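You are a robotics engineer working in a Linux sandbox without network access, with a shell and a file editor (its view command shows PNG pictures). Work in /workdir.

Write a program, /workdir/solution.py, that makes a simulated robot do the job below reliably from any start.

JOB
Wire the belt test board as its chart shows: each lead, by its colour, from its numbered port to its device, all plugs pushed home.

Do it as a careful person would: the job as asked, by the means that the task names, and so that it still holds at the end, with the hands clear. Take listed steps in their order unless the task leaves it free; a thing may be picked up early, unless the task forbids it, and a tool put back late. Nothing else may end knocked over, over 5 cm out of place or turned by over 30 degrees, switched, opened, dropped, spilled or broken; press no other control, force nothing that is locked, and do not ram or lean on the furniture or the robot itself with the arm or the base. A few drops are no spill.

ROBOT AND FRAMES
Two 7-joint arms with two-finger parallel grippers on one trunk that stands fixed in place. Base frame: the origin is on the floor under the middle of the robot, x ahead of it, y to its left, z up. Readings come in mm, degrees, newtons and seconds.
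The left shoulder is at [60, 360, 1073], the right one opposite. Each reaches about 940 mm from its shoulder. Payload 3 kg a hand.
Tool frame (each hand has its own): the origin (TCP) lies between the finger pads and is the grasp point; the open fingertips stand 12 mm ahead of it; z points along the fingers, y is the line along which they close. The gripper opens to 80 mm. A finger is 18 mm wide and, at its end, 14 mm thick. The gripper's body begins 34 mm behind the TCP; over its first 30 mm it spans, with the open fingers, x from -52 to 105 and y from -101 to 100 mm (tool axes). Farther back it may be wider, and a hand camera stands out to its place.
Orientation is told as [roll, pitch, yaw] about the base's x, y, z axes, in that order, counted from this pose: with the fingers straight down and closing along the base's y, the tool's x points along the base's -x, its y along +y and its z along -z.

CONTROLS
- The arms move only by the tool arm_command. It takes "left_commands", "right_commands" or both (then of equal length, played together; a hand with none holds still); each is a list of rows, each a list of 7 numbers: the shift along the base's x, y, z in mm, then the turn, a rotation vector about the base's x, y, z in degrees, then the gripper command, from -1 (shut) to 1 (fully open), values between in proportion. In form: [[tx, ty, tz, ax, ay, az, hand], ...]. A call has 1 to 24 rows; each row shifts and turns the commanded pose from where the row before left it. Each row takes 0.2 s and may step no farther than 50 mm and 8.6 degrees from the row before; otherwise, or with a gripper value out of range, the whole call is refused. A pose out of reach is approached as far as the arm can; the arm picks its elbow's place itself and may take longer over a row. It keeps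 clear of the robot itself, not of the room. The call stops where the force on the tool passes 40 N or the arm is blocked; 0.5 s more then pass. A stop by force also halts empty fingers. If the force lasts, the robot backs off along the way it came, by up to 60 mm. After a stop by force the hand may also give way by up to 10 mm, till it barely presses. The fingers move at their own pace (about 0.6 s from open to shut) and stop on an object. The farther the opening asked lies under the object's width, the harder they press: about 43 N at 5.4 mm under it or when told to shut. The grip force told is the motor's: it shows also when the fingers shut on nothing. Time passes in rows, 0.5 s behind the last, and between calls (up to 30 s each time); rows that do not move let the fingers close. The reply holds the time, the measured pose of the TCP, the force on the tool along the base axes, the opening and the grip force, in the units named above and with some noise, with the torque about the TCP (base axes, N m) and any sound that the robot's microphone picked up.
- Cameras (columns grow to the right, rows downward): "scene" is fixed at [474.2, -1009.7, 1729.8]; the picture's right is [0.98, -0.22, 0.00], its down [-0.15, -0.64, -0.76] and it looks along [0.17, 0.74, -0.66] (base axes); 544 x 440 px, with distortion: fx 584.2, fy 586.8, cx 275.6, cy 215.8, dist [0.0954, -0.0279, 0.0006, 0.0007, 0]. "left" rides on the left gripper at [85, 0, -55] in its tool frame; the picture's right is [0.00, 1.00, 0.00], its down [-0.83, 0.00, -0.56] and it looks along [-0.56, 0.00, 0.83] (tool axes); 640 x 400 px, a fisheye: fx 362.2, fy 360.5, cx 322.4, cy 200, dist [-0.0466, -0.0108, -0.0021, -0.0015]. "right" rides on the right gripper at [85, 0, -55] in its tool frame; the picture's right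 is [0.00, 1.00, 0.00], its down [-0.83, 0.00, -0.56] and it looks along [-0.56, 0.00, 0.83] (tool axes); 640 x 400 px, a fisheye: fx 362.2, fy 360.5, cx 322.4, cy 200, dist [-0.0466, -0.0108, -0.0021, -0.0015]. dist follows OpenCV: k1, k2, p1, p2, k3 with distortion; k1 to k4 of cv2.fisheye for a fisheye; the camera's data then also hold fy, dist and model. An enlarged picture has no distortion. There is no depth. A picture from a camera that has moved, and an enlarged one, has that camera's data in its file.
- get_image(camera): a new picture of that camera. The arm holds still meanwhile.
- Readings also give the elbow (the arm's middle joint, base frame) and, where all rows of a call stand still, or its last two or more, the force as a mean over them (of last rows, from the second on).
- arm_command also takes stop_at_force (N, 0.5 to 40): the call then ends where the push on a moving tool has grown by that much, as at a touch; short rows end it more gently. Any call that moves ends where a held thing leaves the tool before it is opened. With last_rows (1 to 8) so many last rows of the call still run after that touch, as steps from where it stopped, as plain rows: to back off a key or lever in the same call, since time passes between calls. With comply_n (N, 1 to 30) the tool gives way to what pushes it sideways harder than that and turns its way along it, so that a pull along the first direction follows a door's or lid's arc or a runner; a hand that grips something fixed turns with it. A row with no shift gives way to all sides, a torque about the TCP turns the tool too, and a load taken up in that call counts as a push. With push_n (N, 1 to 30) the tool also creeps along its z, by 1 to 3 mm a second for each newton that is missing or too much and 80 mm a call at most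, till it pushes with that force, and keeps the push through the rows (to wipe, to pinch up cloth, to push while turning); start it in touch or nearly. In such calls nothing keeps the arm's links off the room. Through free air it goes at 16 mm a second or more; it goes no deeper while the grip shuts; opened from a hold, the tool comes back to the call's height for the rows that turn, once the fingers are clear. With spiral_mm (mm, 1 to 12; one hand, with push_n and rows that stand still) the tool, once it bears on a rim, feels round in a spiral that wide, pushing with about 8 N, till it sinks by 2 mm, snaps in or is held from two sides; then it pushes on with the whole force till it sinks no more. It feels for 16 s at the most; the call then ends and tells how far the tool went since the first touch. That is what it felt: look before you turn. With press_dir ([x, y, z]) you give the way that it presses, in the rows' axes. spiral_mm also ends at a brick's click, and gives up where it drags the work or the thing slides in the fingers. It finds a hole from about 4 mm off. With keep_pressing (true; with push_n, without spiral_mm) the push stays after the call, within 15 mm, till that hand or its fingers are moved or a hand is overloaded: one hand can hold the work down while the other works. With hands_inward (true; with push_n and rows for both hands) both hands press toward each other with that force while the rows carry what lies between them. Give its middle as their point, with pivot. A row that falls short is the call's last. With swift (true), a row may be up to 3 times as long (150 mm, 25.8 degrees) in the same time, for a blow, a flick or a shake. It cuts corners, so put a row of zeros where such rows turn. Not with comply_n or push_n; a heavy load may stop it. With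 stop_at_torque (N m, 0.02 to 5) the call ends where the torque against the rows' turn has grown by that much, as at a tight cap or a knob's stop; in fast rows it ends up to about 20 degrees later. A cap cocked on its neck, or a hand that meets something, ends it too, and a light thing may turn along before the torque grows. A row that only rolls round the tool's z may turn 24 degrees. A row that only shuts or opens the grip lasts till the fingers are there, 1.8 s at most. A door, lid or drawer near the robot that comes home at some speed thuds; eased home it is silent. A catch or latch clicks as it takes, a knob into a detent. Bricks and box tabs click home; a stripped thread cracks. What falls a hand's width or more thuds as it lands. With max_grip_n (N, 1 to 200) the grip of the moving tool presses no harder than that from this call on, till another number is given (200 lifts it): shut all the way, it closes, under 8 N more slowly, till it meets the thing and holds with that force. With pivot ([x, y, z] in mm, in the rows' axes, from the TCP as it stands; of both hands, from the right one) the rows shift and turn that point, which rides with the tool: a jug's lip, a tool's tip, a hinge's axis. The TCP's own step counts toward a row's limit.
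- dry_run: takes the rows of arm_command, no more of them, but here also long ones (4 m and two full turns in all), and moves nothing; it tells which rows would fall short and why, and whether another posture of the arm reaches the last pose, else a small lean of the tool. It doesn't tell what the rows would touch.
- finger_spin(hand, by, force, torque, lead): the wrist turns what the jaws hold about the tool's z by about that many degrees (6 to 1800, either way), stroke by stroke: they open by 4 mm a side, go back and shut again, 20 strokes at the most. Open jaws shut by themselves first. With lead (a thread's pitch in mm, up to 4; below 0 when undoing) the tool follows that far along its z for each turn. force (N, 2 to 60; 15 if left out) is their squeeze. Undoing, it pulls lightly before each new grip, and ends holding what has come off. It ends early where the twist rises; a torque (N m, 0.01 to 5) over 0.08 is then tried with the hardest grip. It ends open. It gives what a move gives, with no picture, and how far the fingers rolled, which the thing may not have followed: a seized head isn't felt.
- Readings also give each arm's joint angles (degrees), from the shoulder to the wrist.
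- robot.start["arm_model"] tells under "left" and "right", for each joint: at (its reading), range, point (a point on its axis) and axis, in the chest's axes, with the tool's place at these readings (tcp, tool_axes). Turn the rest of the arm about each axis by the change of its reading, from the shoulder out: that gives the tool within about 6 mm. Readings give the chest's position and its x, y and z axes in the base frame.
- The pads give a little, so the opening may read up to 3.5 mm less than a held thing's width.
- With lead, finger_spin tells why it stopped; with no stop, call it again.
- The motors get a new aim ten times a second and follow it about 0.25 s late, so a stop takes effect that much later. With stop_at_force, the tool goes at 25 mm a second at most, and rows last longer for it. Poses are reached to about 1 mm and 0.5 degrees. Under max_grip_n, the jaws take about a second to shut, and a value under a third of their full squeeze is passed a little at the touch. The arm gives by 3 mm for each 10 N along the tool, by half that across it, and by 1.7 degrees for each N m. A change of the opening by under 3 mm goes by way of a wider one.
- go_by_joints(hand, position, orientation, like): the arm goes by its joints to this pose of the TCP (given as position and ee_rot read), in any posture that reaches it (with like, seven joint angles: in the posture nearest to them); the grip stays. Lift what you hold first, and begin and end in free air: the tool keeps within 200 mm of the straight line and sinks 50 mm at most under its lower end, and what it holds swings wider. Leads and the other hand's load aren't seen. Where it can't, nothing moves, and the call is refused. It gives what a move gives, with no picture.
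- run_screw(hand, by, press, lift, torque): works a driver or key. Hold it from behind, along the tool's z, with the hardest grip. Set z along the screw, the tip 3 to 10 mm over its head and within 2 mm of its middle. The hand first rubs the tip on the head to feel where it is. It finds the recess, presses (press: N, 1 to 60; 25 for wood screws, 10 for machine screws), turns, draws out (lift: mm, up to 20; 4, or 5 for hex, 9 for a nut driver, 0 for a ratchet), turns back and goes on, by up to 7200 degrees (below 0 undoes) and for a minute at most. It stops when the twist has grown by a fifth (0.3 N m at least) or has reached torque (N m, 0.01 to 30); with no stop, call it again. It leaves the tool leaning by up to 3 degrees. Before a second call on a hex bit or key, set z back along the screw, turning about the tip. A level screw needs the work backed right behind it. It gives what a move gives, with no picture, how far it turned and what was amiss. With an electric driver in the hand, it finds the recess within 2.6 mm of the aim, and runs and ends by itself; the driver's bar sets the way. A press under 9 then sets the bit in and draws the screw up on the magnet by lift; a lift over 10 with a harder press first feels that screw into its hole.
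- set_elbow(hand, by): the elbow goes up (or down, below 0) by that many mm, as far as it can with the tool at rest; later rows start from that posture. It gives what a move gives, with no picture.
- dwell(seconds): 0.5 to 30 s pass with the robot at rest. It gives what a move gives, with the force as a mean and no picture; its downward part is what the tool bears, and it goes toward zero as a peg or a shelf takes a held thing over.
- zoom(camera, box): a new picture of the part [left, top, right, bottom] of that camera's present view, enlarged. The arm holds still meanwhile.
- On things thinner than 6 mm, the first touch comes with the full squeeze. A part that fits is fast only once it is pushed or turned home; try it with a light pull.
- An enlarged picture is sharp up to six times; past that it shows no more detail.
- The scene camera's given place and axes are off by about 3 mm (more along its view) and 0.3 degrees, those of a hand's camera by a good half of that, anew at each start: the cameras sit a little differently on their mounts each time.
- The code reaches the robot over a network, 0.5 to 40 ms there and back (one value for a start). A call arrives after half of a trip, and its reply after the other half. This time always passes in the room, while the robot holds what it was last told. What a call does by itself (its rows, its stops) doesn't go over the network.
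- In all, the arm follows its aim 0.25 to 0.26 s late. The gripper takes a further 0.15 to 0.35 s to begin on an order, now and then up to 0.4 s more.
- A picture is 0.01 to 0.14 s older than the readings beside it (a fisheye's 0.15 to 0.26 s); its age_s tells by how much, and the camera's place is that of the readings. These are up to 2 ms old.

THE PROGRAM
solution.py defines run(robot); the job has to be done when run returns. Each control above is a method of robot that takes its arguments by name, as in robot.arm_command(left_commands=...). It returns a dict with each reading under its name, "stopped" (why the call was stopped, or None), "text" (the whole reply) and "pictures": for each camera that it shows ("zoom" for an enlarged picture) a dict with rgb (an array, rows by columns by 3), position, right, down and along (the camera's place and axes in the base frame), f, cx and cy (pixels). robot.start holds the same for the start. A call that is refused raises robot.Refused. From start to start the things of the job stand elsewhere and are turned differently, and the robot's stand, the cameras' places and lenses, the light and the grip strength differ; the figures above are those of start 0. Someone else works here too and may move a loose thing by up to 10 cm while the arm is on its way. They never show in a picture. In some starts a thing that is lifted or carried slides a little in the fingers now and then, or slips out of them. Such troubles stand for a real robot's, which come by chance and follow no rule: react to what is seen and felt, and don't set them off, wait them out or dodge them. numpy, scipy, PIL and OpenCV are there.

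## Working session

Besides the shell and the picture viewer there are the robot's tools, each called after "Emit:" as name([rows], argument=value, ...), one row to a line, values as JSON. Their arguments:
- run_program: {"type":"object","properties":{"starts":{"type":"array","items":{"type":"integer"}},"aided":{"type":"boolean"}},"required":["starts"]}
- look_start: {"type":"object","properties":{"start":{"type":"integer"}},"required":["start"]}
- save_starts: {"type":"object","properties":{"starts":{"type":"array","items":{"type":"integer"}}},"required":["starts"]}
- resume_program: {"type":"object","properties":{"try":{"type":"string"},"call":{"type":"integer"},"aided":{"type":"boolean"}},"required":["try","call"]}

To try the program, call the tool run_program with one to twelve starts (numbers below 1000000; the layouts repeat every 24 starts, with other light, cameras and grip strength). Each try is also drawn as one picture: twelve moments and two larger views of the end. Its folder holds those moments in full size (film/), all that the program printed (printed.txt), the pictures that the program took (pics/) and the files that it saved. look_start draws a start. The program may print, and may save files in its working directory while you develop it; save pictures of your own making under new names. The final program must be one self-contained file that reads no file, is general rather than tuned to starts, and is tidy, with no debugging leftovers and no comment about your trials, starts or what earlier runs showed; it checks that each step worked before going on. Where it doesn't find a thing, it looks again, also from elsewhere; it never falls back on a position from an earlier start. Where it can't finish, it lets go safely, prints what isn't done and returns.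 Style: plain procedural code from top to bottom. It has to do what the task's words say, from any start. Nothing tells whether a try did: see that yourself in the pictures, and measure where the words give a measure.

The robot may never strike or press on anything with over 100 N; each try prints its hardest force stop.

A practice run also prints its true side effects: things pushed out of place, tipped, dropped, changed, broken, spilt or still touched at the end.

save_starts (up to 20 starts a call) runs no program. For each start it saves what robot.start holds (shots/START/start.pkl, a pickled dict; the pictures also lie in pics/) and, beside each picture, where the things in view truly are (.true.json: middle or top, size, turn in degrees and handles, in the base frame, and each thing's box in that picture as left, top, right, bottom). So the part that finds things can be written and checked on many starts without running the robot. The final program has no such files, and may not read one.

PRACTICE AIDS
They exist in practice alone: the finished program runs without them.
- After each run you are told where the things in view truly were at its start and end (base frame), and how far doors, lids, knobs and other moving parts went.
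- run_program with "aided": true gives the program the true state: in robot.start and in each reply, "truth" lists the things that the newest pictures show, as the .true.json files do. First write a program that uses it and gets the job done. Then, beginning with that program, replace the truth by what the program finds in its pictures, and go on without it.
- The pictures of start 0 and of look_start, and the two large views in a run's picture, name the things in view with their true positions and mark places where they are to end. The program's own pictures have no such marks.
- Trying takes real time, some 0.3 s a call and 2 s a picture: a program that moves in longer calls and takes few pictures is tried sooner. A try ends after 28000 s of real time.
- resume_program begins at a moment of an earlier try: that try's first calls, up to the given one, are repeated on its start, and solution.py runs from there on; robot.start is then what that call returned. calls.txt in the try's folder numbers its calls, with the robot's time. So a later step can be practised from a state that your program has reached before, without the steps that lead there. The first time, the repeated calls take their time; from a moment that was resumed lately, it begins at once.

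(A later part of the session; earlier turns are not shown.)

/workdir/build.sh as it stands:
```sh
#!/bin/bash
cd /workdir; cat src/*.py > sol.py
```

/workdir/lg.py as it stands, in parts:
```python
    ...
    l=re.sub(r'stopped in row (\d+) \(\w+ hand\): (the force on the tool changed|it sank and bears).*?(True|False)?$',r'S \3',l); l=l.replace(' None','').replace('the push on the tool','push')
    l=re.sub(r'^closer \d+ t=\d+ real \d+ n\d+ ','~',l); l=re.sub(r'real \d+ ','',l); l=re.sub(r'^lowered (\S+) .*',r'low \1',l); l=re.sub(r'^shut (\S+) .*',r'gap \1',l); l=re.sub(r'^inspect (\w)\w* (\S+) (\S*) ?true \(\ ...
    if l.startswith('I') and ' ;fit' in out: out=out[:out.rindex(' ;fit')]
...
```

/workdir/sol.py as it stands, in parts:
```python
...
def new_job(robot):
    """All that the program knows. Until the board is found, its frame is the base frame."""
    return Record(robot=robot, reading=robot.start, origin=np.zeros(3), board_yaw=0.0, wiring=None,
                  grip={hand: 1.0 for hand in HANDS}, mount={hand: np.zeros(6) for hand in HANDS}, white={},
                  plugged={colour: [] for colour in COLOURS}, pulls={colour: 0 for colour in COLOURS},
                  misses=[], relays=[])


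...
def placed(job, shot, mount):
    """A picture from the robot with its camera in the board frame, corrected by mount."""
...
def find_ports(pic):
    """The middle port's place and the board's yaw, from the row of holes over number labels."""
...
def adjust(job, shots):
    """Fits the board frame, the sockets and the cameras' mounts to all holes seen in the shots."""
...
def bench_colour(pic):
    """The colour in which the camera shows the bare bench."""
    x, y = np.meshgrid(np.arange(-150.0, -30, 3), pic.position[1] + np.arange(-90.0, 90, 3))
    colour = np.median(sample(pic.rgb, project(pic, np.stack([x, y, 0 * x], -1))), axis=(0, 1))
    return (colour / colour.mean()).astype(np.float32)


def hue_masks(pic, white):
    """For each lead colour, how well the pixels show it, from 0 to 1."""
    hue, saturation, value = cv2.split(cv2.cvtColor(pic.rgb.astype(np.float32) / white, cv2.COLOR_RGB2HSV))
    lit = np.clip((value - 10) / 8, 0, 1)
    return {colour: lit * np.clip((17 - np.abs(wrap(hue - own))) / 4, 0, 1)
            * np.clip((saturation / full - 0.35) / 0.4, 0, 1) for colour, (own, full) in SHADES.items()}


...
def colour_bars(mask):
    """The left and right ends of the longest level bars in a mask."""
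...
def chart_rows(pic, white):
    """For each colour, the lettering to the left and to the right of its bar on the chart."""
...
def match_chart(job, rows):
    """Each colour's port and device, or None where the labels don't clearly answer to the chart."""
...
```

Emit:
run_program(starts=[0,2,3,4,5,6,7,8,9,10,11,18], aided=true)

```text
start 0: the program ran to its end; ended at 192 s after 116 calls; force stops 0; side effects: none; picture: runs/017_start0/film.png
truly, at the start (base frame, mm): yellow lead middle [710.0, 349.0, 743.0]; yellow plug middle [683.0, 208.0, 747.0], turned -1.0 degrees; yellow plug middle [731.0, 207.0, 747.0], turned 178.0 degrees; green lead middle [543.0, -318.0, 741.0]; green plug middle [573.0, -178.0, 747.0], turned -23.0 degrees; green plug middle [617.0, -196.0, 747.0], turned -23.0 degrees; orange lead middle [641.0, 374.0, 743.0]; orange plug middle [586.0, 242.0, 747.0], turned -12.0 degrees; orange plug middle [632.0, 231.0, 747.0], turned 167.0 degrees; blue lead middle [641.0, -333.0, 743.0]; blue plug middle [683.0, -196.0, 747.0], turned 153.0 degrees; blue plug middle [725.0, -217.0, 747.0], turned 152.0 degrees; purple lead middle [561.0, 84.0, 743.0]; purple plug middle [605.0, -53.0, 747.0], turned -152.0 degrees; purple plug middle [647.0, -30.0, 747.0], turned -152.0 degrees
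truly, at the end (base frame, mm): yellow lead middle [713.0, 347.0, 743.0]; yellow plug middle [683.0, 206.0, 748.0], turned -5.0 degrees; yellow plug middle [731.0, 207.0, 748.0], turned 176.0 degrees; green lead middle [704.0, -566.0, 747.0]; green plug middle [649.0, -432.0, 747.0], turned 28.0 degrees; green plug middle [670.0, -436.0, 753.0], turned -178.0 degrees; orange lead middle [624.0, 112.0, 765.0]; orange plug middle [679.0, 298.0, 748.0], turned -29.0 degrees; orange plug middle [770.0, 0.0, 792.0], turned 100.0 degrees; blue lead middle [654.0, -526.0, 743.0]; blue plug middle [712.0, -407.0, 747.0], turned 144.0 degrees; blue plug middle [733.0, -403.0, 747.0], turned 158.0 degrees; purple lead middle [559.0, 78.0, 742.0]; purple plug middle [604.0, -59.0, 748.0], turned -149.0 degrees; purple plug middle [648.0, -33.0, 748.0], turned -151.0 degrees

start 2: the program ran to its end; ended at 146 s after 89 calls; force stops 0; side effects: wi green lead a on the floor; wi green lead b on the floor; picture: runs/017_start2/film.png
truly, at the start (base frame, mm): yellow lead middle [749.0, 258.0, 743.0]; yellow plug middle [698.0, 130.0, 747.0], turned -22.0 degrees; yellow plug middle [742.0, 112.0, 747.0], turned 157.0 degrees; green lead middle [585.0, -398.0, 743.0]; green plug middle [583.0, -254.0, 747.0], turned 0.0 degrees; green plug middle [630.0, -261.0, 747.0], turned -8.0 degrees; orange lead middle [634.0, 294.0, 743.0]; orange plug middle [609.0, 153.0, 747.0], turned 1.0 degrees; orange plug middle [657.0, 153.0, 747.0], turned 0.0 degrees; blue lead middle [663.0, -391.0, 743.0]; blue plug middle [676.0, -249.0, 747.0], turned 165.0 degrees; blue plug middle [722.0, -261.0, 747.0], turned 164.0 degrees; purple lead middle [629.0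, 48.0, 743.0]; purple plug middle [585.0, -83.0, 747.0], turned 0.0 degrees; purple plug middle [632.0, -83.0, 747.0], turned 179.0 degrees
truly, at the end (base frame, mm): yellow lead middle [749.0, 258.0, 743.0]; yellow plug middle [698.0, 130.0, 747.0], turned -22.0 degrees; yellow plug middle [742.0, 112.0, 747.0], turned 157.0 degrees; green lead middle [287.0, -644.0, 4.0]; green plug middle [433.0, -596.0, 8.0], turned 100.0 degrees; green plug middle [249.0, -517.0, 8.0], turned -153.0 degrees; orange lead middle [634.0, 294.0, 743.0]; orange plug middle [609.0, 153.0, 747.0], turned 1.0 degrees; orange plug middle [657.0, 153.0, 747.0], turned 0.0 degrees; blue lead middle [740.0, -584.0, 747.0]; blue plug middle [872.0, -539.0, 748.0], turned -78.0 degrees; blue plug middle [742.0, -441.0, 748.0], turned 2.0 degrees; purple lead middle [629.0, 48.0, 743.0]; purple plug middle [585.0, -83.0, 747.0], turned 0.0 degrees; purple plug middle [632.0, -83.0, 747.0], turned 179.0 degrees; wiring chart middle [1049.0, -24.0, 873.0], turned -94.0 degrees

start 3: the program crashed; ended at 131 s after 92 calls; force stops 0; side effects: none; picture: runs/017_start3/film.png
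truly, at the start (base frame, mm): yellow lead middle [693.0, 271.0, 743.0]; yellow plug middle [691.0, 128.0, 747.0], turned 9.0 degrees; yellow plug middle [738.0, 135.0, 747.0], turned -172.0 degrees; green lead middle [622.0, -397.0, 743.0]; green plug middle [570.0, -258.0, 747.0], turned -167.0 degrees; green plug middle [619.0, -257.0, 747.0], turned -170.0 degrees; orange lead middle [626.0, 358.0, 743.0]; orange plug middle [578.0, 223.0, 747.0], turned -9.0 degrees; orange plug middle [625.0, 215.0, 747.0], turned 170.0 degrees; blue lead middle [633.0, -317.0, 748.0]; blue plug middle [707.0, -183.0, 747.0], turned 146.0 degrees; blue plug middle [732.0, -232.0, 747.0], turned 154.0 degrees; purple lead middle [517.0, 78.0, 725.0]; purple plug middle [572.0, -52.0, 747.0], turned -146.0 degrees; purple plug middle [611.0, -24.0, 747.0], turned -143.0 degrees
truly, at the end (base frame, mm): yellow lead middle [693.0, 271.0, 743.0]; yellow plug middle [691.0, 128.0, 747.0], turned 9.0 degrees; yellow plug middle [738.0, 135.0, 747.0], turned -172.0 degrees; green lead middle [622.0, -397.0, 743.0]; green plug middle [570.0, -258.0, 747.0], turned -167.0 degrees; green plug middle [619.0, -257.0, 747.0], turned -170.0 degrees; orange lead middle [626.0, 358.0, 743.0]; orange plug middle [578.0, 223.0, 747.0], turned -9.0 degrees; orange plug middle [625.0, 215.0, 747.0], turned 170.0 degrees; blue lead middle [633.0, -317.0, 748.0]; blue plug middle [707.0, -183.0, 747.0], turned 146.0 degrees; blue plug middle [732.0, -232.0, 747.0], turned 154.0 degrees; purple lead middle [517.0, 78.0, 725.0]; purple plug middle [572.0, -52.0, 747.0], turned -146.0 degrees; purple plug middle [611.0, -24.0, 747.0], turned -143.0 degrees
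Traceback (most recent call last):
  File "solution.py", line 1293, in run
    park(job, "right"); locate_board(job); study_board(job)
                                           ~~~~~~~~~~~^^^^^
  File "solution.py", line 482, in study_board
    raise GiveUp("the chart couldn't be matched to the board's labels")
<run_path>.GiveUp: the chart couldn't be matched to the board's labels

start 4: the program ran to its end; ended at 194 s after 120 calls; force stops 0; side effects: none; picture: runs/017_start4/film.png
truly, at the start (base frame, mm): yellow lead middle [751.0, 321.0, 743.0]; yellow plug middle [691.0, 206.0, 747.0], turned -37.0 degrees; yellow plug middle [729.0, 177.0, 747.0], turned 142.0 degrees; green lead middle [633.0, -388.0, 744.0]; green plug middle [576.0, -253.0, 747.0], turned 15.0 degrees; green plug middle [618.0, -248.0, 747.0], turned 15.0 degrees; orange lead middle [620.0, 319.0, 743.0]; orange plug middle [573.0, 184.0, 747.0], turned -9.0 degrees; orange plug middle [620.0, 176.0, 747.0], turned 170.0 degrees; blue lead middle [685.0, -391.0, 744.0]; blue plug middle [673.0, -250.0, 747.0], turned 175.0 degrees; blue plug middle [721.0, -251.0, 747.0], turned 175.0 degrees; purple lead middle [644.0, 82.0, 743.0]; purple plug middle [649.0, -53.0, 747.0], turned 18.0 degrees; purple plug middle [695.0, -39.0, 747.0], turned -163.0 degrees
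truly, at the end (base frame, mm): yellow lead middle [749.0, 317.0, 743.0]; yellow plug middle [686.0, 201.0, 748.0], turned 137.0 degrees; yellow plug middle [730.0, 177.0, 748.0], turned -41.0 degrees; green lead middle [575.0, -575.0, 677.0]; green plug middle [658.0, -418.0, 748.0], turned -14.0 degrees; orange lead middle [703.0, 153.0, 755.0]; orange plug middle [759.0, 383.0, 748.0], turned 158.0 degrees; orange plug middle [770.0, 0.0, 792.0], turned 86.0 degrees; blue lead middle [698.0, -522.0, 743.0]; blue plug middle [708.0, -391.0, 747.0], turned -16.0 degrees; blue plug middle [727.0, -376.0, 747.0], turned 176.0 degrees; purple lead middle [646.0, 83.0, 743.0]; purple plug middle [649.0, -53.0, 748.0], turned 20.0 degrees; purple plug middle [695.0, -39.0, 748.0], turned -163.0 degrees

start 5: the program ran to its end; ended at 151 s after 92 calls; force stops 0; side effects: wi yellow lead b is still touched; picture: runs/017_start5/film.png
truly, at the start (base frame, mm): yellow lead middle [660.0, 402.0, 744.0]; yellow plug middle [674.0, 259.0, 747.0], turned 19.0 degrees; yellow plug middle [723.0, 273.0, 748.0], turned -96.0 degrees; green lead middle [559.0, -317.0, 743.0]; green plug middle [579.0, -175.0, 747.0], turned -18.0 degrees; green plug middle [625.0, -190.0, 747.0], turned -18.0 degrees; orange lead middle [721.0, 319.0, 743.0]; orange plug middle [684.0, 181.0, 747.0], turned 174.0 degrees; orange plug middle [731.0, 176.0, 747.0], turned 174.0 degrees; blue lead middle [700.0, -278.0, 743.0]; blue plug middle [696.0, -135.0, 747.0], turned 172.0 degrees; blue plug middle [743.0, -142.0, 747.0], turned 171.0 degrees; purple lead middle [617.0, 120.0, 743.0]; purple plug middle [635.0, -22.0, 747.0], turned 17.0 degrees; purple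 plug middle [681.0, -9.0, 747.0], turned -164.0 degrees
truly, at the end (base frame, mm): yellow lead middle [659.0, 404.0, 744.0]; yellow plug middle [674.0, 259.0, 747.0], turned -166.0 degrees; yellow plug middle [726.0, 278.0, 748.0], turned -10.0 degrees; green lead middle [601.0, -469.0, 743.0]; green plug middle [606.0, -328.0, 748.0], turned -14.0 degrees; green plug middle [628.0, -331.0, 748.0], turned -178.0 degrees; orange lead middle [721.0, 319.0, 743.0]; orange plug middle [684.0, 181.0, 747.0], turned 174.0 degrees; orange plug middle [731.0, 176.0, 747.0], turned 174.0 degrees; blue lead middle [739.0, -486.0, 745.0]; blue plug middle [889.0, -489.0, 748.0], turned -92.0 degrees; blue plug middle [753.0, -331.0, 748.0], turned -18.0 degrees; purple lead middle [617.0, 120.0, 743.0]; purple plug middle [635.0, -22.0, 747.0], turned 17.0 degrees; purple plug middle [681.0, -9.0, 747.0], turned -164.0 degrees

start 6: the program ran to its end; ended at 192 s after 121 calls; force stops 0; side effects: none; picture: runs/017_start6/film.png
truly, at the start (base frame, mm): yellow lead middle [727.0, 328.0, 743.0]; yellow plug middle [688.0, 190.0, 747.0], turned -6.0 degrees; yellow plug middle [735.0, 184.0, 747.0], turned 173.0 degrees; green lead middle [621.0, -427.0, 743.0]; green plug middle [592.0, -287.0, 747.0], turned 26.0 degrees; green plug middle [640.0, -285.0, 747.0], turned 3.0 degrees; orange lead middle [596.0, 301.0, 743.0]; orange plug middle [577.0, 159.0, 747.0], turned 3.0 degrees; orange plug middle [625.0, 161.0, 747.0], turned -178.0 degrees; blue lead middle [742.0, -420.0, 743.0]; blue plug middle [684.0, -291.0, 747.0], turned -163.0 degrees; blue plug middle [729.0, -276.0, 747.0], turned -163.0 degrees; purple lead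 middle [672.0, 35.0, 743.0]; purple plug middle [678.0, -108.0, 747.0], turned 12.0 degrees; purple plug middle [724.0, -98.0, 747.0], turned -169.0 degrees
truly, at the end (base frame, mm): yellow lead middle [727.0, 328.0, 743.0]; yellow plug middle [688.0, 190.0, 747.0], turned -6.0 degrees; yellow plug middle [735.0, 184.0, 747.0], turned 173.0 degrees; green lead middle [559.0, -623.0, 674.0]; green plug middle [622.0, -459.0, 748.0], turned -16.0 degrees; orange lead middle [580.0, -31.0, 698.0]; orange plug middle [531.0, -31.0, 488.0], turned -100.0 degrees; orange plug middle [770.0, -50.0, 792.0], turned 95.0 degrees; blue lead middle [712.0, -575.0, 745.0]; blue plug middle [758.0, -445.0, 748.0], turned -31.0 degrees; blue plug middle [821.0, -476.0, 747.0], turned -58.0 degrees; purple lead middle [672.0, 35.0, 743.0]; purple plug middle [678.0, -108.0, 747.0], turned 12.0 degrees; purple plug middle [724.0, -98.0, 747.0], turned -169.0 degrees

start 7: the program ran to its end; ended at 149 s after 86 calls; force stops 0; side effects: none; picture: runs/017_start7/film.png
truly, at the start (base frame, mm): yellow lead middle [684.0, 291.0, 743.0]; yellow plug middle [692.0, 148.0, 748.0], turned 53.0 degrees; yellow plug middle [738.0, 158.0, 747.0], turned -168.0 degrees; green lead middle [631.0, -405.0, 743.0]; green plug middle [586.0, -282.0, 747.0], turned -3.0 degrees; green plug middle [635.0, -251.0, 747.0], turned 8.0 degrees; orange lead middle [642.0, 183.0, 743.0]; orange plug middle [683.0, 70.0, 747.0], turned 2.0 degrees; orange plug middle [731.0, 72.0, 747.0], turned -178.0 degrees; blue lead middle [663.0, -418.0, 746.0]; blue plug middle [688.0, -278.0, 748.0], turned 166.0 degrees; blue plug middle [731.0, -292.0, 747.0], turned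 -19.0 degrees; purple lead middle [582.0, -15.0, 743.0]; purple plug middle [614.0, -155.0, 747.0], turned 23.0 degrees; purple plug middle [658.0, -136.0, 747.0], turned -158.0 degrees
truly, at the end (base frame, mm): yellow lead middle [684.0, 291.0, 743.0]; yellow plug middle [692.0, 148.0, 748.0], turned 53.0 degrees; yellow plug middle [738.0, 158.0, 747.0], turned -168.0 degrees; green lead middle [667.0, -607.0, 744.0]; green plug middle [634.0, -458.0, 748.0], turned 3.0 degrees; green plug middle [673.0, -481.0, 747.0], turned 23.0 degrees; orange lead middle [642.0, 183.0, 743.0]; orange plug middle [683.0, 70.0, 747.0], turned 2.0 degrees; orange plug middle [731.0, 72.0, 747.0], turned -178.0 degrees; blue lead middle [636.0, -632.0, 743.0]; blue plug middle [610.0, -505.0, 748.0], turned 176.0 degrees; blue plug middle [653.0, -479.0, 748.0], turned 2.0 degrees; purple lead middle [582.0, -15.0, 743.0]; purple plug middle [614.0, -155.0, 747.0], turned 23.0 degrees; purple plug middle [658.0, -136.0, 747.0], turned -158.0 degrees; wiring chart middle [1032.0, 70.0, 873.0], turned -93.0 degrees

start 8: the program ran to its end; ended at 146 s after 89 calls; force stops 1, the hardest at 40 N; side effects: none; picture: runs/017_start8/film.png
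truly, at the start (base frame, mm): yellow lead middle [726.0, 345.0, 743.0]; yellow plug middle [678.0, 207.0, 747.0], turned -10.0 degrees; yellow plug middle [706.0, 209.0, 747.0], turned -19.0 degrees; green lead middle [627.0, -323.0, 743.0]; green plug middle [581.0, -188.0, 747.0], turned 18.0 degrees; green plug middle [629.0, -180.0, 747.0], turned 10.0 degrees; orange lead middle [721.0, 242.0, 744.0]; orange plug middle [689.0, 102.0, 747.0], turned 177.0 degrees; orange plug middle [736.0, 99.0, 747.0], turned 176.0 degrees; blue lead middle [729.0, -386.0, 743.0]; blue plug middle [668.0, -256.0, 747.0], turned -165.0 degrees; blue plug middle [715.0, -243.0, 747.0], turned -166.0 degrees; purple lead middle [687.0, 57.0, 743.0]; purple plug middle [701.0, -62.0, 747.0], turned -12.0 degrees; purple plug middle [747.0, -72.0, 747.0], turned 168.0 degrees
truly, at the end (base frame, mm): yellow lead middle [726.0, 345.0, 743.0]; yellow plug middle [678.0, 207.0, 747.0], turned -10.0 degrees; yellow plug middle [706.0, 209.0, 747.0], turned -19.0 degrees; green lead middle [570.0, -564.0, 677.0]; green plug middle [574.0, -556.0, 469.0], turned -50.0 degrees; green plug middle [628.0, -413.0, 748.0], turned -12.0 degrees; orange lead middle [721.0, 242.0, 744.0]; orange plug middle [689.0, 102.0, 747.0], turned 177.0 degrees; orange plug middle [736.0, 99.0, 747.0], turned 176.0 degrees; blue lead middle [704.0, -521.0, 743.0]; blue plug middle [680.0, -382.0, 748.0], turned 21.0 degrees; blue plug middle [719.0, -380.0, 748.0], turned 11.0 degrees; purple lead middle [687.0, 57.0, 743.0]; purple plug middle [701.0, -62.0, 747.0], turned -12.0 degrees; purple plug middle [747.0, -72.0, 747.0], turned 168.0 degrees; wiring chart middle [1072.0, 55.0, 873.0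], turned -87.0 degrees

start 9: the program ran to its end; ended at 149 s after 92 calls; force stops 0; side effects: wi green lead a on the floor; wi green lead b on the floor; wi yellow lead b is still touched; picture: runs/017_start9/film.png
truly, at the start (base frame, mm): yellow lead middle [685.0, 317.0, 748.0]; yellow plug middle [674.0, 174.0, 747.0], turned 7.0 degrees; yellow plug middle [721.0, 180.0, 747.0], turned -173.0 degrees; green lead middle [559.0, -353.0, 743.0]; green plug middle [576.0, -211.0, 747.0], turned -16.0 degrees; green plug middle [622.0, -225.0, 747.0], turned -16.0 degrees; orange lead middle [692.0, 426.0, 743.0]; orange plug middle [650.0, 289.0, 747.0], turned -7.0 degrees; orange plug middle [698.0, 283.0, 747.0], turned 172.0 degrees; blue lead middle [691.0, -360.0, 743.0]; blue plug middle [690.0, -217.0, 747.0], turned 171.0 degrees; blue plug middle [737.0, -225.0, 747.0], turned 170.0 degrees; purple lead middle [658.0, 112.0, 743.0]; purple plug middle [625.0, -4.0, 747.0], turned -33.0 degrees; purple plug middle [665.0, -30.0, 747.0], turned 146.0 degrees
truly, at the end (base frame, mm): yellow lead middle [685.0, 316.0, 748.0]; yellow plug middle [674.0, 174.0, 747.0], turned 7.0 degrees; yellow plug middle [722.0, 180.0, 748.0], turned -176.0 degrees; green lead middle [544.0, -383.0, 7.0]; green plug middle [568.0, -546.0, 10.0], turned 124.0 degrees; green plug middle [555.0, -477.0, 8.0], turned -140.0 degrees; orange lead middle [692.0, 426.0, 743.0]; orange plug middle [650.0, 289.0, 747.0], turned -7.0 degrees; orange plug middle [698.0, 283.0, 747.0], turned 172.0 degrees; blue lead middle [711.0, -521.0, 744.0]; blue plug middle [758.0, -398.0, 748.0], turned -34.0 degrees; blue plug middle [742.0,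 -379.0, 748.0], turned -69.0 degrees; purple lead middle [658.0, 112.0, 743.0]; purple plug middle [625.0, -4.0, 747.0], turned -33.0 degrees; purple plug middle [665.0, -30.0, 747.0], turned 146.0 degrees; wiring chart middle [1018.0, -88.0, 873.0], turned -95.0 degrees

start 10: the program ran to its end; ended at 188 s after 115 calls; force stops 1, the hardest at 40 N; side effects: none; picture: runs/017_start10/film.png
truly, at the start (base frame, mm): yellow lead middle [742.0, 431.0, 743.0]; yellow plug middle [669.0, 309.0, 747.0], turned 156.0 degrees; yellow plug middle [713.0, 290.0, 747.0], turned 157.0 degrees; green lead middle [633.0, -298.0, 743.0]; green plug middle [569.0, -169.0, 747.0], turned 40.0 degrees; green plug middle [615.0, -155.0, 747.0], turned 17.0 degrees; orange lead middle [576.0, 397.0, 743.0]; orange plug middle [563.0, 254.0, 747.0], turned 5.0 degrees; orange plug middle [611.0, 258.0, 747.0], turned -176.0 degrees; blue lead middle [754.0, -310.0, 745.0]; blue plug middle [690.0, -186.0, 747.0], turned -155.0 degrees; blue plug middle [733.0, -166.0, 747.0], turned 25.0 degrees; purple lead middle [656.0, 198.0, 743.0]; purple plug middle [578.0, 86.0, 747.0], turned -11.0 degrees; purple plug middle [624.0, 76.0, 747.0], turned 168.0 degrees
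truly, at the end (base frame, mm): yellow lead middle [742.0, 431.0, 743.0]; yellow plug middle [669.0, 309.0, 747.0], turned 156.0 degrees; yellow plug middle [713.0, 290.0, 747.0], turned 157.0 degrees; green lead middle [588.0, -469.0, 744.0]; green plug middle [573.0, -328.0, 749.0], turned -78.0 degrees; green plug middle [549.0, -346.0, 748.0], turned -143.0 degrees; orange lead middle [580.0, 50.0, 698.0]; orange plug middle [534.0, 43.0, 486.0], turned -91.0 degrees; orange plug middle [770.0, 50.0, 792.0], turned 82.0 degrees; blue lead middle [708.0, -470.0, 743.0]; blue plug middle [692.0, -335.0, 747.0], turned 4.0 degrees; blue plug middle [709.0, -328.0, 747.0], turned -159.0 degrees; purple lead middle [657.0, 197.0, 743.0]; purple plug middle [586.0, 79.0, 748.0], turned -9.0 degrees; purple plug middle [624.0, 76.0, 747.0], turned 168.0 degrees

start 11: the program crashed; ended at 134 s after 92 calls; force stops 0; side effects: none; picture: runs/017_start11/film.png
truly, at the start (base frame, mm): yellow lead middle [756.0, 345.0, 743.0]; yellow plug middle [696.0, 218.0, 747.0], turned -22.0 degrees; yellow plug middle [741.0, 200.0, 747.0], turned 158.0 degrees; green lead middle [628.0, -450.0, 743.0]; green plug middle [582.0, -314.0, 747.0], turned 32.0 degrees; green plug middle [629.0, -307.0, 747.0], turned 10.0 degrees; orange lead middle [627.0, 277.0, 743.0]; orange plug middle [575.0, 144.0, 747.0], turned -11.0 degrees; orange plug middle [621.0, 134.0, 747.0], turned 168.0 degrees; blue lead middle [744.0, -366.0, 743.0]; blue plug middle [701.0, -231.0, 747.0], turned -170.0 degrees; blue plug middle [748.0, -222.0, 747.0], turned -170.0 degrees; purple lead middle [705.0, 62.0, 743.0]; purple plug middle [639.0, -66.0, 747.0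], turned -17.0 degrees; purple plug middle [685.0, -80.0, 747.0], turned 162.0 degrees
truly, at the end (base frame, mm): yellow lead middle [756.0, 345.0, 743.0]; yellow plug middle [696.0, 218.0, 747.0], turned -22.0 degrees; yellow plug middle [741.0, 200.0, 747.0], turned 158.0 degrees; green lead middle [628.0, -450.0, 743.0]; green plug middle [582.0, -314.0, 747.0], turned 32.0 degrees; green plug middle [629.0, -307.0, 747.0], turned 10.0 degrees; orange lead middle [627.0, 277.0, 743.0]; orange plug middle [575.0, 144.0, 747.0], turned -11.0 degrees; orange plug middle [621.0, 134.0, 747.0], turned 168.0 degrees; blue lead middle [744.0, -366.0, 743.0]; blue plug middle [701.0, -231.0, 747.0], turned -170.0 degrees; blue plug middle [748.0, -222.0, 747.0], turned -170.0 degrees; purple lead middle [705.0, 62.0, 743.0]; purple plug middle [639.0, -66.0, 747.0], turned -17.0 degrees; purple plug middle [685.0, -80.0, 747.0], turned 162.0 degrees
Traceback (most recent call last):
  File "solution.py", line 1293, in run
    park(job, "right"); locate_board(job); study_board(job)
                                           ~~~~~~~~~~~^^^^^
  File "solution.py", line 482, in study_board
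    raise GiveUp("the chart couldn't be matched to the board's labels")
<run_path>.GiveUp: the chart couldn't be matched to the board's labels

start 18: the program ran to its end; ended at 196 s after 116 calls; force stops 0; side effects: none; picture: runs/017_start18/film.png
truly, at the start (base frame, mm): yellow lead middle [692.0, 475.0, 743.0]; yellow plug middle [674.0, 333.0, 747.0], turned 3.0 degrees; yellow plug middle [721.0, 335.0, 747.0], turned -178.0 degrees; green lead middle [692.0, -325.0, 744.0]; green plug middle [696.0, -182.0, 747.0], turned 169.0 degrees; green plug middle [743.0, -191.0, 747.0], turned 169.0 degrees; orange lead middle [620.0, 504.0, 743.0]; orange plug middle [582.0, 366.0, 747.0], turned -5.0 degrees; orange plug middle [629.0, 361.0, 747.0], turned 174.0 degrees; blue lead middle [684.0, -221.0, 743.0]; blue plug middle [679.0, -78.0, 747.0], turned 172.0 degrees; blue plug middle [727.0, -84.0, 747.0], turned 171.0 degrees; purple lead middle [676.0, 155.0, 743.0]; purple plug middle [575.0, 53.0, 747.0], turned -35.0 degrees; purple plug middle [614.0, 25.0, 747.0], turned 144.0 degrees
truly, at the end (base frame, mm): yellow lead middle [693.0, 475.0, 743.0]; yellow plug middle [685.0, 334.0, 747.0], turned 11.0 degrees; yellow plug middle [721.0, 335.0, 747.0], turned -178.0 degrees; green lead middle [700.0, -420.0, 743.0]; green plug middle [716.0, -289.0, 748.0], turned -26.0 degrees; green plug middle [741.0, -277.0, 748.0], turned -7.0 degrees; orange lead middle [625.0, 130.0, 754.0]; orange plug middle [664.0, 276.0, 748.0], turned -12.0 degrees; orange plug middle [770.0, 100.0, 792.0], turned 85.0 degrees; blue lead middle [612.0, -422.0, 743.0]; blue plug middle [605.0, -292.0, 748.0], turned -18.0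 degrees; blue plug middle [646.0, -277.0, 748.0], turned 164.0 degrees; purple lead middle [676.0, 155.0, 743.0]; purple plug middle [575.0, 53.0, 747.0], turned -35.0 degrees; purple plug middle [614.0, 25.0, 747.0], turned 144.0 degrees
```

```bash
cd /workdir; cat > multi.py <<'EOF'
import sys,glob,cv2,numpy as np,os
# multi.py run starts(comma) steps(comma) : one row per start
run=sys.argv[1]; rows=[]; sc=float(os.environ.get('S',.42))
for s in sys.argv[2].split(','):
    row=[]
    for k in sys.argv[3].split(','):
        f=f'runs/{run}_start{s}/plan{int(k):02d}.png'
        im=cv2.imread(f) if os.path.exists(f) else np.zeros((300,1200,3),np.uint8)
        im=cv2.resize(im[:,60:],None,fx=sc,fy=sc,interpolation=cv2.INTER_AREA); cv2.putText(im,s,(2,im.shape[0]-4),0,.45,(0,255,255))
        row.append(cv2.copyMakeBorder(im,0,0,0,2,cv2.BORDER_CONSTANT,value=(90,90,90)))
    rows.append(np.hstack(row))
cv2.imwrite(os.environ.get('O','v/a.png'),np.vstack(rows))
EOF
python3 multi.py 017 0,2,4,5,6,7,8,9,10,18 1,2,3,4; for s in 0 2 3 4 5 6 7 8 9 10 11 18; do echo "== $s: $(grep -E '^(y0|length|top|down|hang|pose|B|shut|push|chart)' runs/017_start$s/log.txt | sed -E 's/array//g; s/np.float64//g; s/^shut ([0-9.]+).*/g\1/; s/stopped.*one//; s/ +/ /g' | tr '\n' ';' | cut -c1-640)"; done
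```

```text
== 0: chart scores [0.96 0.98 0.98 0.98 0.97] [0.73 0.81 0.71 0.72 0.64];chart scores [0.87 0.89 0.9 0.9 0.9 ] [0.58 0.41 0.38 0.47 0.41];y0 [784. 1. 739.];length 448.0;g3.1;topblue [([-225, -416, 74], 6), ([-172, -398, 53], 6)];down [-185. -611. 16.];length 399.0;g3.1;topgreen [([-97, -434, 26], 23), ([-97, -366, 142], 4)];down [ -84. -609. 16.];g14.0;hang [([-166, 337, 62], 4), ([-92, 300, 536], 120)];pose [-100. 300. 539.] [-1. 40. 0.] 300.0;push [10.2 0.1 0.2] [-2. 1.2 0.6] True;B [(([-105., 297., 0.]), (58.5))];
== 2: chart scores [0.98 0.97 0.96 0.98 0.97] [0.74 0.84 0.73 0.76 0.63];chart scores [0.89 0.91 0.92 0.94 0.89] [0.57 0.42 0.4 0.44 0.41];y0 [785. -49. 739.];length 488.0;g3.4;topgreen [([-195, -472, 54], 12), ([-155, -459, 71], 16)];down [-186. -610. 16.];length 475.0;g3.3;topblue [([-103, -368, 62], 13), ([-56, -382, 67], 6)];down [ -84. -610. 14.];
== 3: 
== 4: chart scores [0.95 0.98 0.97 0.97 0.94] [0.71 0.79 0.73 0.74 0.65];chart scores [0.86 0.88 0.9 0.87 0.9 ] [0.57 0.4 0.41 0.45 0.44];y0 [785. 0. 740.];length 466.0;g3.3;topgreen [([-230, -390, 89], 4), ([-225, -418, 54], 16)];down [-185. -610. 15.];length 472.0;g3.5;topblue [([-146, -407, 63], 17), ([-75, -425, 73], 11)];down [ -84. -611. 14.];g14.1;hang [([-134, 314, 61], 7), ([-94, 299, 537], 121)];pose [-99. 299. 540.] [-0. 40. -0.] 300.0;push [11.2 0.4 0.2] [-0.4 0.1 -0.3] True;B [(([-22., 385., 0.]), (63.0))];
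== 5: chart scores [0.97 0.98 0.97 0.98 0.98] [0.73 0.83 0.7 0.73 0.62];chart scores [0.9 0.9 0.94 0.91 0.92] [0.57 0.39 0.39 0.46 0.44];y0 [785. 50. 740.];length 465.0;g3.4;topgreen [([-207, -373, 62], 10), ([-139, -337, 99], 17)];down [-184. -610. 14.];length 485.0;g3.6;topblue [([-76, -508, 73], 24), ([-40, -423, 72], 7)];down [ -84. -610. 14.];g38.5;
== 6: chart scores [0.97 0.97 0.98 0.99 0.96] [0.73 0.81 0.74 0.74 0.67];chart scores [0.88 0.9 0.92 0.91 0.91] [0.56 0.42 0.41 0.45 0.43];y0 [785. -49. 739.];length 490.0;g3.5;topgreen [([-156, -434, 53], 13), ([-130, -392, 80], 8)];down [-184. -609. 14.];length 471.0;g3.8;topblue [([-90, -443, 58], 8), ([-35, -449, 71], 14)];down [ -85. -610. 15.];g14.0;hang [([-199, 166, 9], 90), ([-160, 207, 336], 90)];pose [-162. 210. 342.] [-57. 10. 0.] 300.0;push [10.5 0.6 -0.1] [0.2 0.2 0.1] True;B [(([-254., 31., 0.]), 0.0)];
== 7: chart scores [0.96 0.99 0.97 0.98 0.97] [0.71 0.8 0.74 0.72 0.64];chart scores [0.9 0.89 0.94 0.9 0.94] [0.56 0.42 0.4 0.45 0.43];y0 [785. -51. 741.];length 323.0;g2.7;topblue [([-193, -366, 169], 6), ([-128, -383, 23], 29)];down [-185. -611. 13.];length 479.0;g2.8;topgreen [([-95, -429, 69], 3), ([-61, -388, 176], 5)];down [ -85. -611. 14.];
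== 8: chart scores [0.96 0.98 0.97 0.98 0.96] [0.73 0.82 0.74 0.75 0.63];chart scores [0.92 0.93 0.92 0.93 0.96] [0.62 0.42 0.4 0.43 0.44];y0 [784. -1. 740.];length 466.0;g3.1;topblue [([-102, -416, 62], 2), ([-45, -424, 66], 6)];down [ -85. -612. 14.];length 487.0;g3.0;topgreen [([-240, -382, 74], 10), ([-156, -360, 76], 12)];down [-185. -610. 14.];
== 9: chart scores [0.97 0.97 0.98 0.96 0.93] [0.72 0.82 0.69 0.7 0.62];chart scores [0.85 0.88 0.9 0.89 0.9 ] [0.56 0.39 0.39 0.41 0.41];y0 [784. 0. 739.];length 482.0;g3.4;topblue [([-85, -366, 65], 15), ([-44, -398, 71], 4)];down [ -85. -611. 14.];length 470.0;g3.0;topgreen [([-211, -394, 56], 7), ([-163, -395, 79], 1)];down [-187. -612. 16.];g38.6;
== 10: chart scores [0.98 0.98 0.96 0.97 0.96] [0.72 0.83 0.69 0.71 0.61];chart scores [0.92 0.92 0.93 0.91 0.94] [0.58 0.38 0.4 0.44 0.41];y0 [784. 50. 739.];length 473.0;g3.3;topgreen [([-237, -377, 61], 13), ([-156, -380, 67], 5)];down [-186. -610. 15.];length inf;g3.2;topblue [([-117, -418, 78], 7), ([-60, -402, 75], 10)];down [ -86. -610. 14.];g13.9;hang [([-105, 301, 62], 10), ([-93, 298, 536], 120)];pose [-98. 298. 541.] [-0. 40. 0.] 300.0;push [10.9 0.2 0.7] [-1.8 -0.4 0.2] True;B [(([-254., 5., 0.]), 0.0)];
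== 11: 
== 18: chart scores [0.96 0.98 0.97 0.97 0.96] [0.74 0.84 0.7 0.72 0.63];chart scores [0.91 0.88 0.95 0.89 0.92] [0.59 0.38 0.4 0.43 0.41];y0 [784. 100. 739.];length 479.0;g3.5;topgreen [([-98, -384, 56], 9), ([-63, -425, 67], 8)];down [ -86. -611. 15.];length 485.0;g3.8;topblue [([-218, -366, 79], 11), ([-147, -409, 55], 3)];down [-185. -611. 14.];g14.5;hang [([-187, 355, 66], 6), ([-94, 301, 537], 120)];pose [-99. 300. 541.] [ 1. 40. -0.] 300.0;push [11. -0.2 0.4] [-2.4 0.5 -0.5] True;B [(([-120., 174., 0.]), (76.0))];grep: runs/017_start3/log.txt: No such file or directory
grep: runs/017_start11/log.txt: No such file or directory
```

View /workdir/v/a.png

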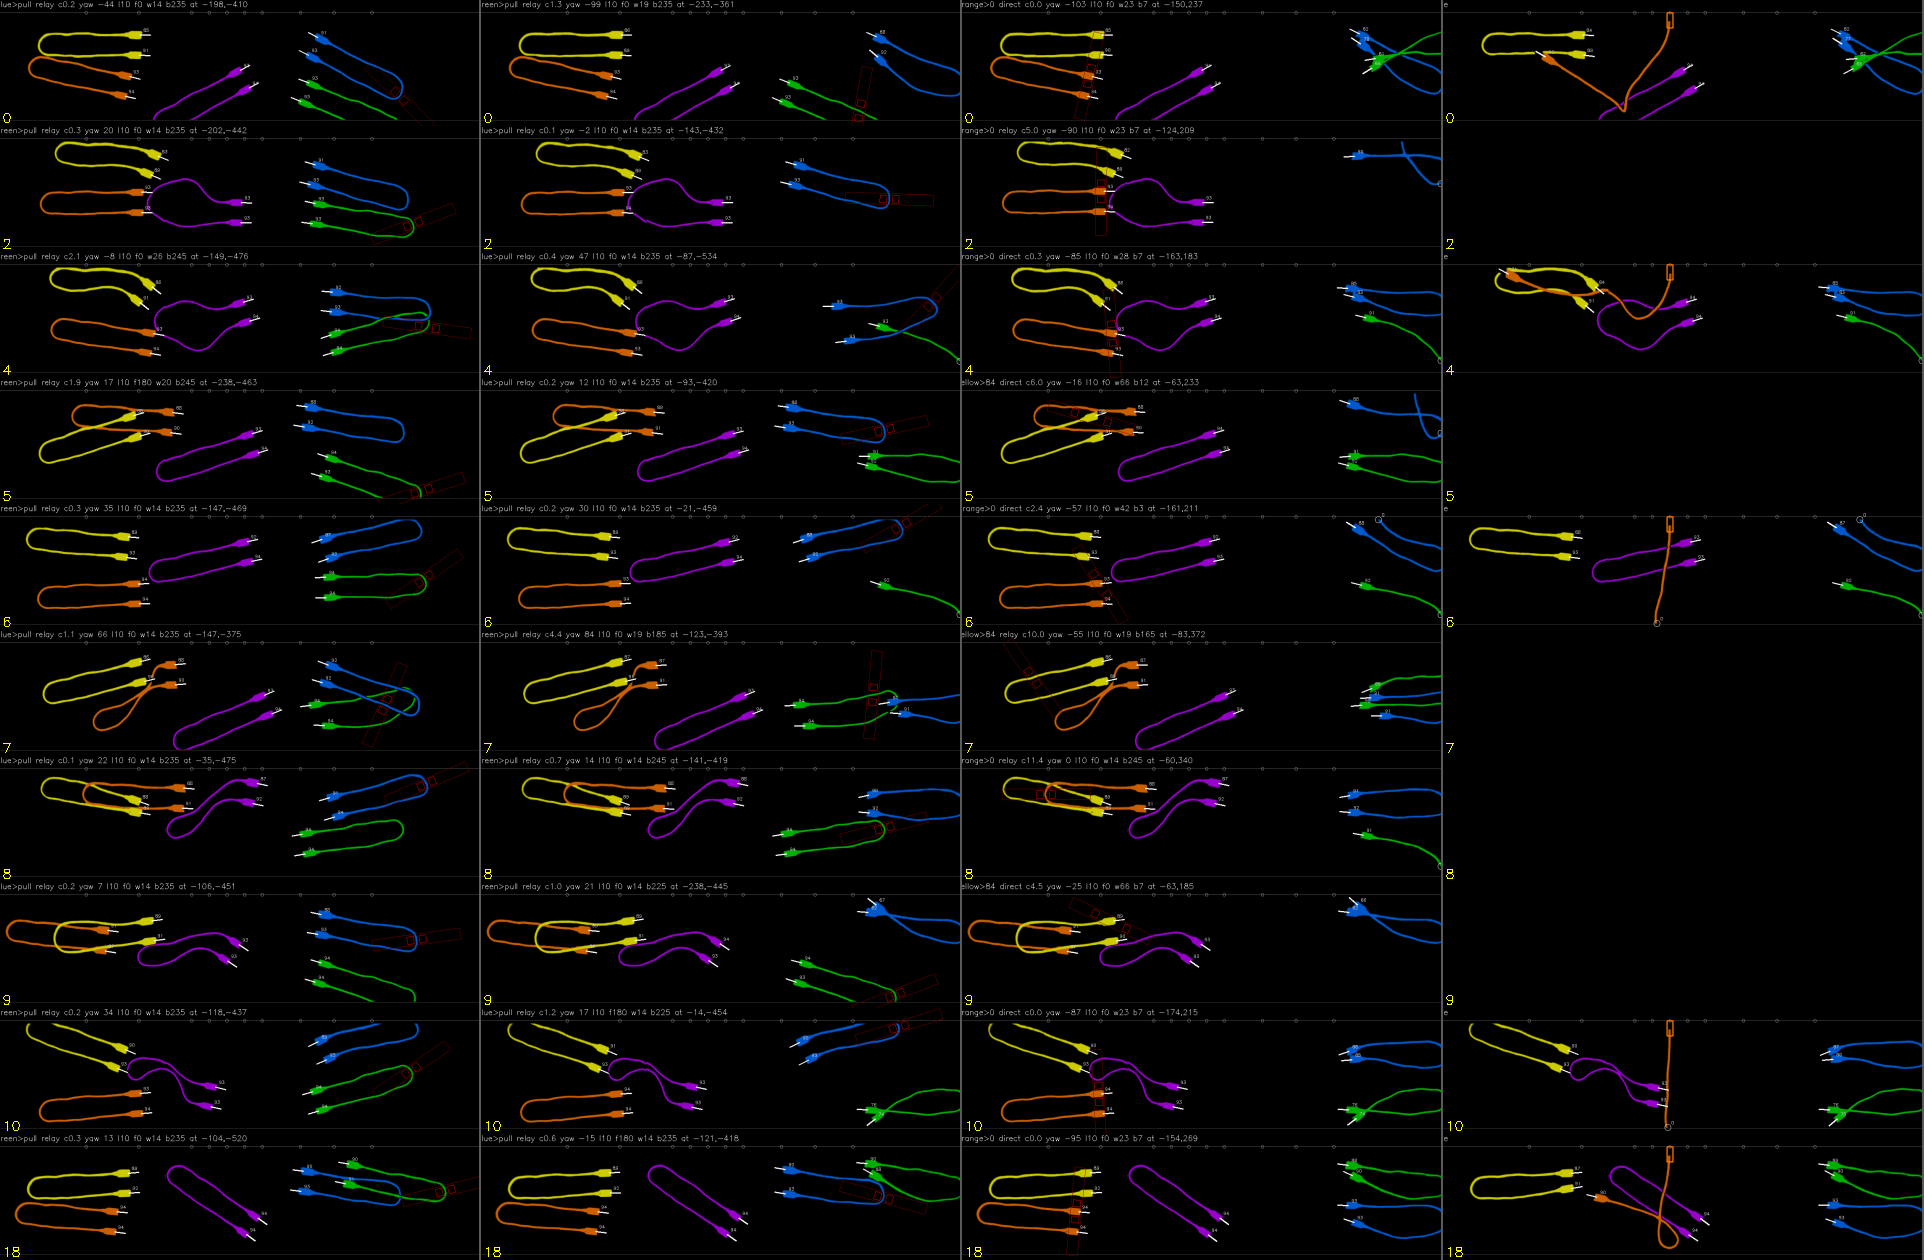

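```bash
cd /workdir; python3 - <<'EOF'
import cv2,glob,numpy as np
ims=[]
for s in (3,11):
    fs=sorted(glob.glob(f'runs/017_start{s}/pics/*zoom*.png')); print(fs, cv2.imread(fs[0]).shape)
    ims+=[cv2.resize(cv2.imread(f)[::-1,::-1],(460,460)) for f in fs[:4]]
cv2.imwrite('v/a.png',np.vstack([np.hstack(ims[:4]),np.hstack(ims[4:])]))
EOF
cat dev.py | head -30
```

```text
['runs/017_start3/pics/020_zoom.png', 'runs/017_start3/pics/038_zoom.png', 'runs/017_start3/pics/056_zoom.png', 'runs/017_start3/pics/074_zoom.png', 'runs/017_start3/pics/092_zoom.png', 'runs/017_start3/pics/110_zoom.png'] (640, 640, 3)
['runs/017_start11/pics/020_zoom.png', 'runs/017_start11/pics/039_zoom.png', 'runs/017_start11/pics/058_zoom.png', 'runs/017_start11/pics/076_zoom.png', 'runs/017_start11/pics/095_zoom.png', 'runs/017_start11/pics/113_zoom.png'] (640, 640, 3)
import numpy as np, cv2, pickle, json
from scipy.spatial.transform import Rotation as Rot
R0=np.diag([-1.,1,-1])
def ori(roll=0,pitch=0,yaw=0): return Rot.from_euler('xyz',[roll,pitch,yaw],degrees=True).as_matrix()@R0
def cam_R(c): return np.array([c['right'],c['down'],c['along']],float)
def project(c,P):
    q=(np.asarray(P,float)-np.array(c['position']))@cam_R(c).T
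    m=c.get('model')
    if m=='fisheye':
        r=np.hypot(q[...,0],q[...,1])+1e-12; t=np.arctan2(r,q[...,2]); k=c['dist']
        s=t*(1+k[0]*t**2+k[1]*t**4+k[2]*t**6+k[3]*t**8)/r
        x,y=q[...,0]*s,q[...,1]*s
    else:
        x,y=q[...,0]/q[...,2],q[...,1]/q[...,2]
        if m=='radial':
            k=c['dist']; r2=x*x+y*y; s=1+k[0]*r2+k[1]*r2**2+k[4]*r2**3
            x,y=x*s+2*k[2]*x*y+k[3]*(r2+2*x*x),y*s+k[2]*(r2+2*y*y)+2*k[3]*x*y
    return np.stack([c['f']*x+c['cx'],c.get('fy',c['f'])*y+c['cy']],-1)
def rays(c,uv):
    uv=np.asarray(uv,float)
    x=(uv[...,0]-c['cx'])/c['f']; y=(uv[...,1]-c['cy'])/c.get('fy',c['f'])
    m=c.get('model')
    if m=='fisheye':
        k=c['dist']; td=np.hypot(x,y)+1e-12; t=td.copy()
        for _ in range(20): t=td/(1+k[0]*t**2+k[1]*t**4+k[2]*t**6+k[3]*t**8)
        d=np.stack([x/td*np.sin(t),y/td*np.sin(t),np.cos(t)],-1)
    else:
        if m=='radial':
            p=cv2.undistortPoints(np.stack([x,y],-1).reshape(-1,1,2),np.eye(3),np.array(c['dist'])).reshape(uv.shape); x,y=p[...,0],p[...,1]
        d=np.stack([x,y,np.ones_like(x)],-1); d/=np.linalg.norm(d,axis=-1,keepdims=True)
```

View /workdir/v/a.png

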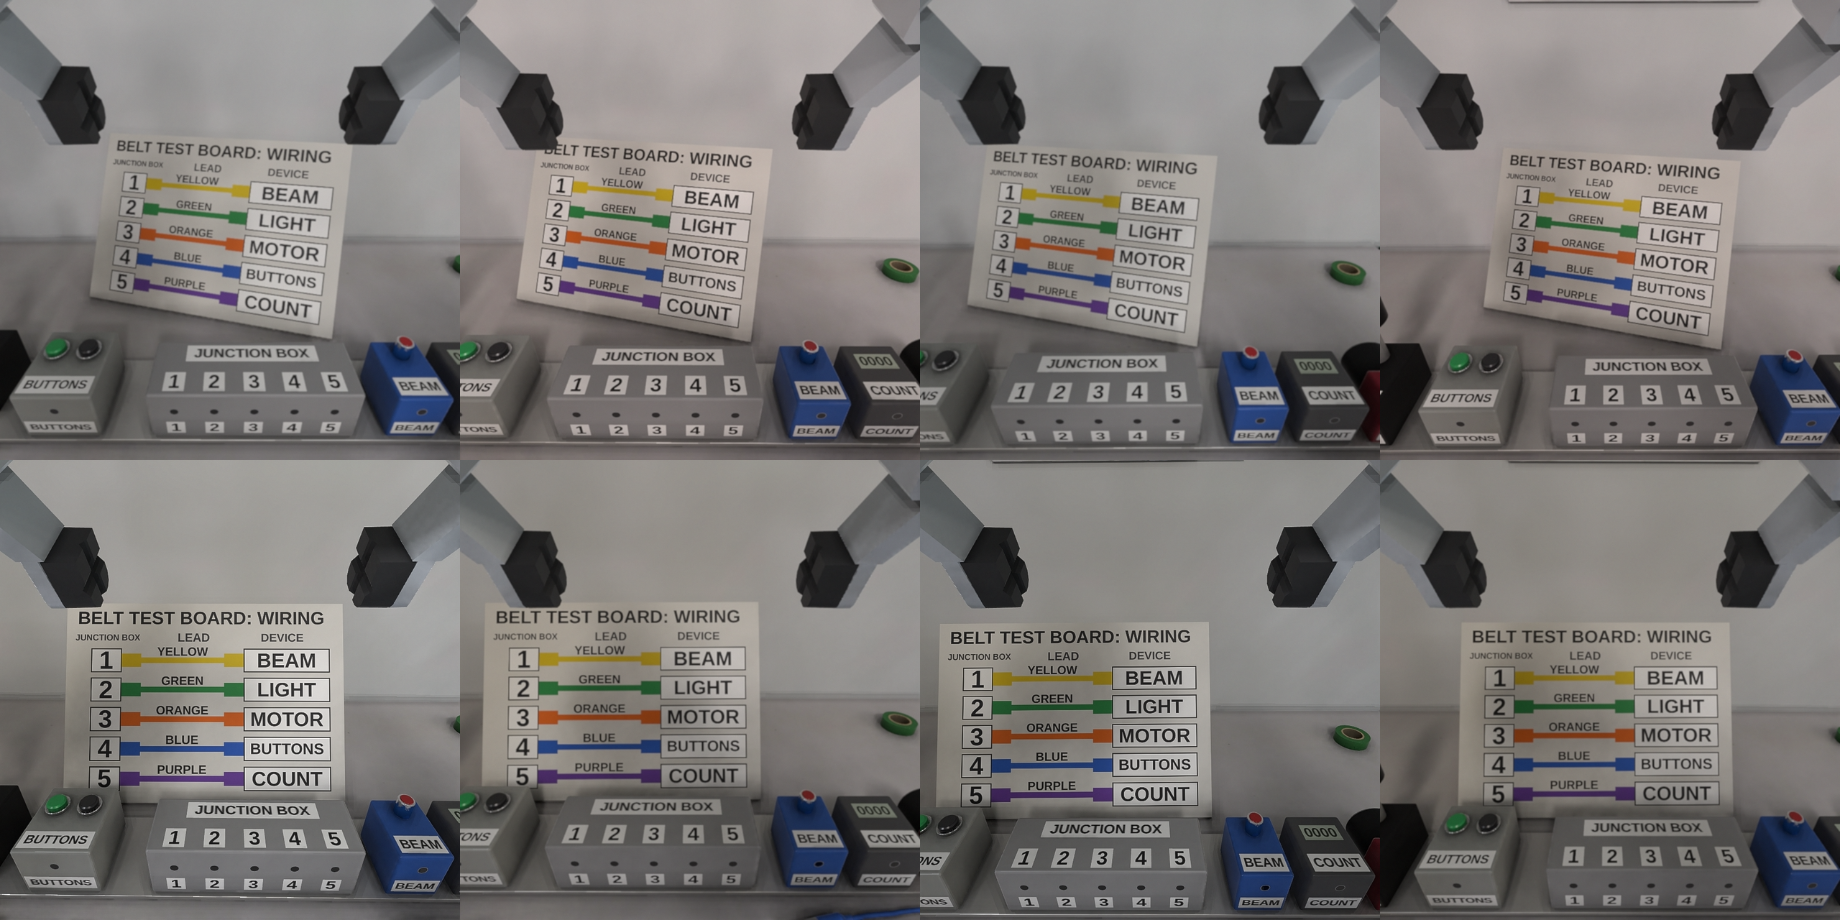

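```bash
cd /workdir; cat > tchart.py <<'EOF'
import sys,glob,json,numpy as np,cv2,os
sys.path.insert(0,'/workdir'); import sol as S
from types import SimpleNamespace as R
S.DEBUG=lambda *a,**k: None
def load(f,hand):
    j=json.load(open(f[:-4]+'.json')); rgb=cv2.imread(f)[...,::-1].copy()
    return dict(j,rgb=rgb,hand=hand,grey=rgb.astype(np.float32).mean(-1))
for d in sys.argv[1:]:
    fs=[f for f in sorted(glob.glob(d+'/pics/*.png')) if not os.path.basename(f).startswith('000')]
    job=S.new_job(R(start=None)); k=0
    while True:
        hand='left' if 'left' in fs[k] else 'right'
        found=S.find_ports(S.placed(job,load(fs[k],hand),np.zeros(6))); k+=1
        if found: break
    job.origin,job.board_yaw=found[0]-[0,0,52],found[1]
    shots=[];charts=[]
    for hand in S.HANDS:
        shots+=[load(f,hand) for f in fs[k:k+6]]
        job.white[hand]=S.bench_colour(S.placed(job,shots[-1],job.mount[hand]))
        pic=S.placed(job,load(fs[k+6],hand),job.mount[hand]); k+=7
        rows=S.chart_rows(pic,job.white[hand]); charts.append(rows)
        if rows is None:
            up=R(rgb=pic.rgb[::-1,::-1]); m=S.hue_masks(up,job.white[hand]); print(d,hand,'no rows',{c:len(S.colour_bars(m[c])) for c in m})
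    S.adjust(job,shots)
    print(d[-7:],[round(s.y) for s in job.sockets],[r and {c[0]:[round(y) for y in v] for c,v in (S.match_chart(job,r) or {}).items()} for r in charts][:2])
EOF
./build.sh; python3 tchart.py runs/017_start3 runs/017_start11
```

```text
runs/017_start3 left no rows {'orange': 1, 'yellow': 1, 'green': 1, 'blue': 1, 'purple': 0}
runs/017_start3 right no rows {'orange': 1, 'yellow': 1, 'green': 1, 'blue': 0, 'purple': 0}
_start3 [-345, -255, -175, -84, -42, 0, 42, 84, 210, 335] [None, None]
runs/017_start11 left no rows {'orange': 1, 'yellow': 1, 'green': 1, 'blue': 1, 'purple': 1}
runs/017_start11 right no rows {'orange': 1, 'yellow': 1, 'green': 1, 'blue': 2, 'purple': 1}
start11 [-345, -255, -175, -84, -42, 0, 42, 84, 210, 335] [None, None]
```

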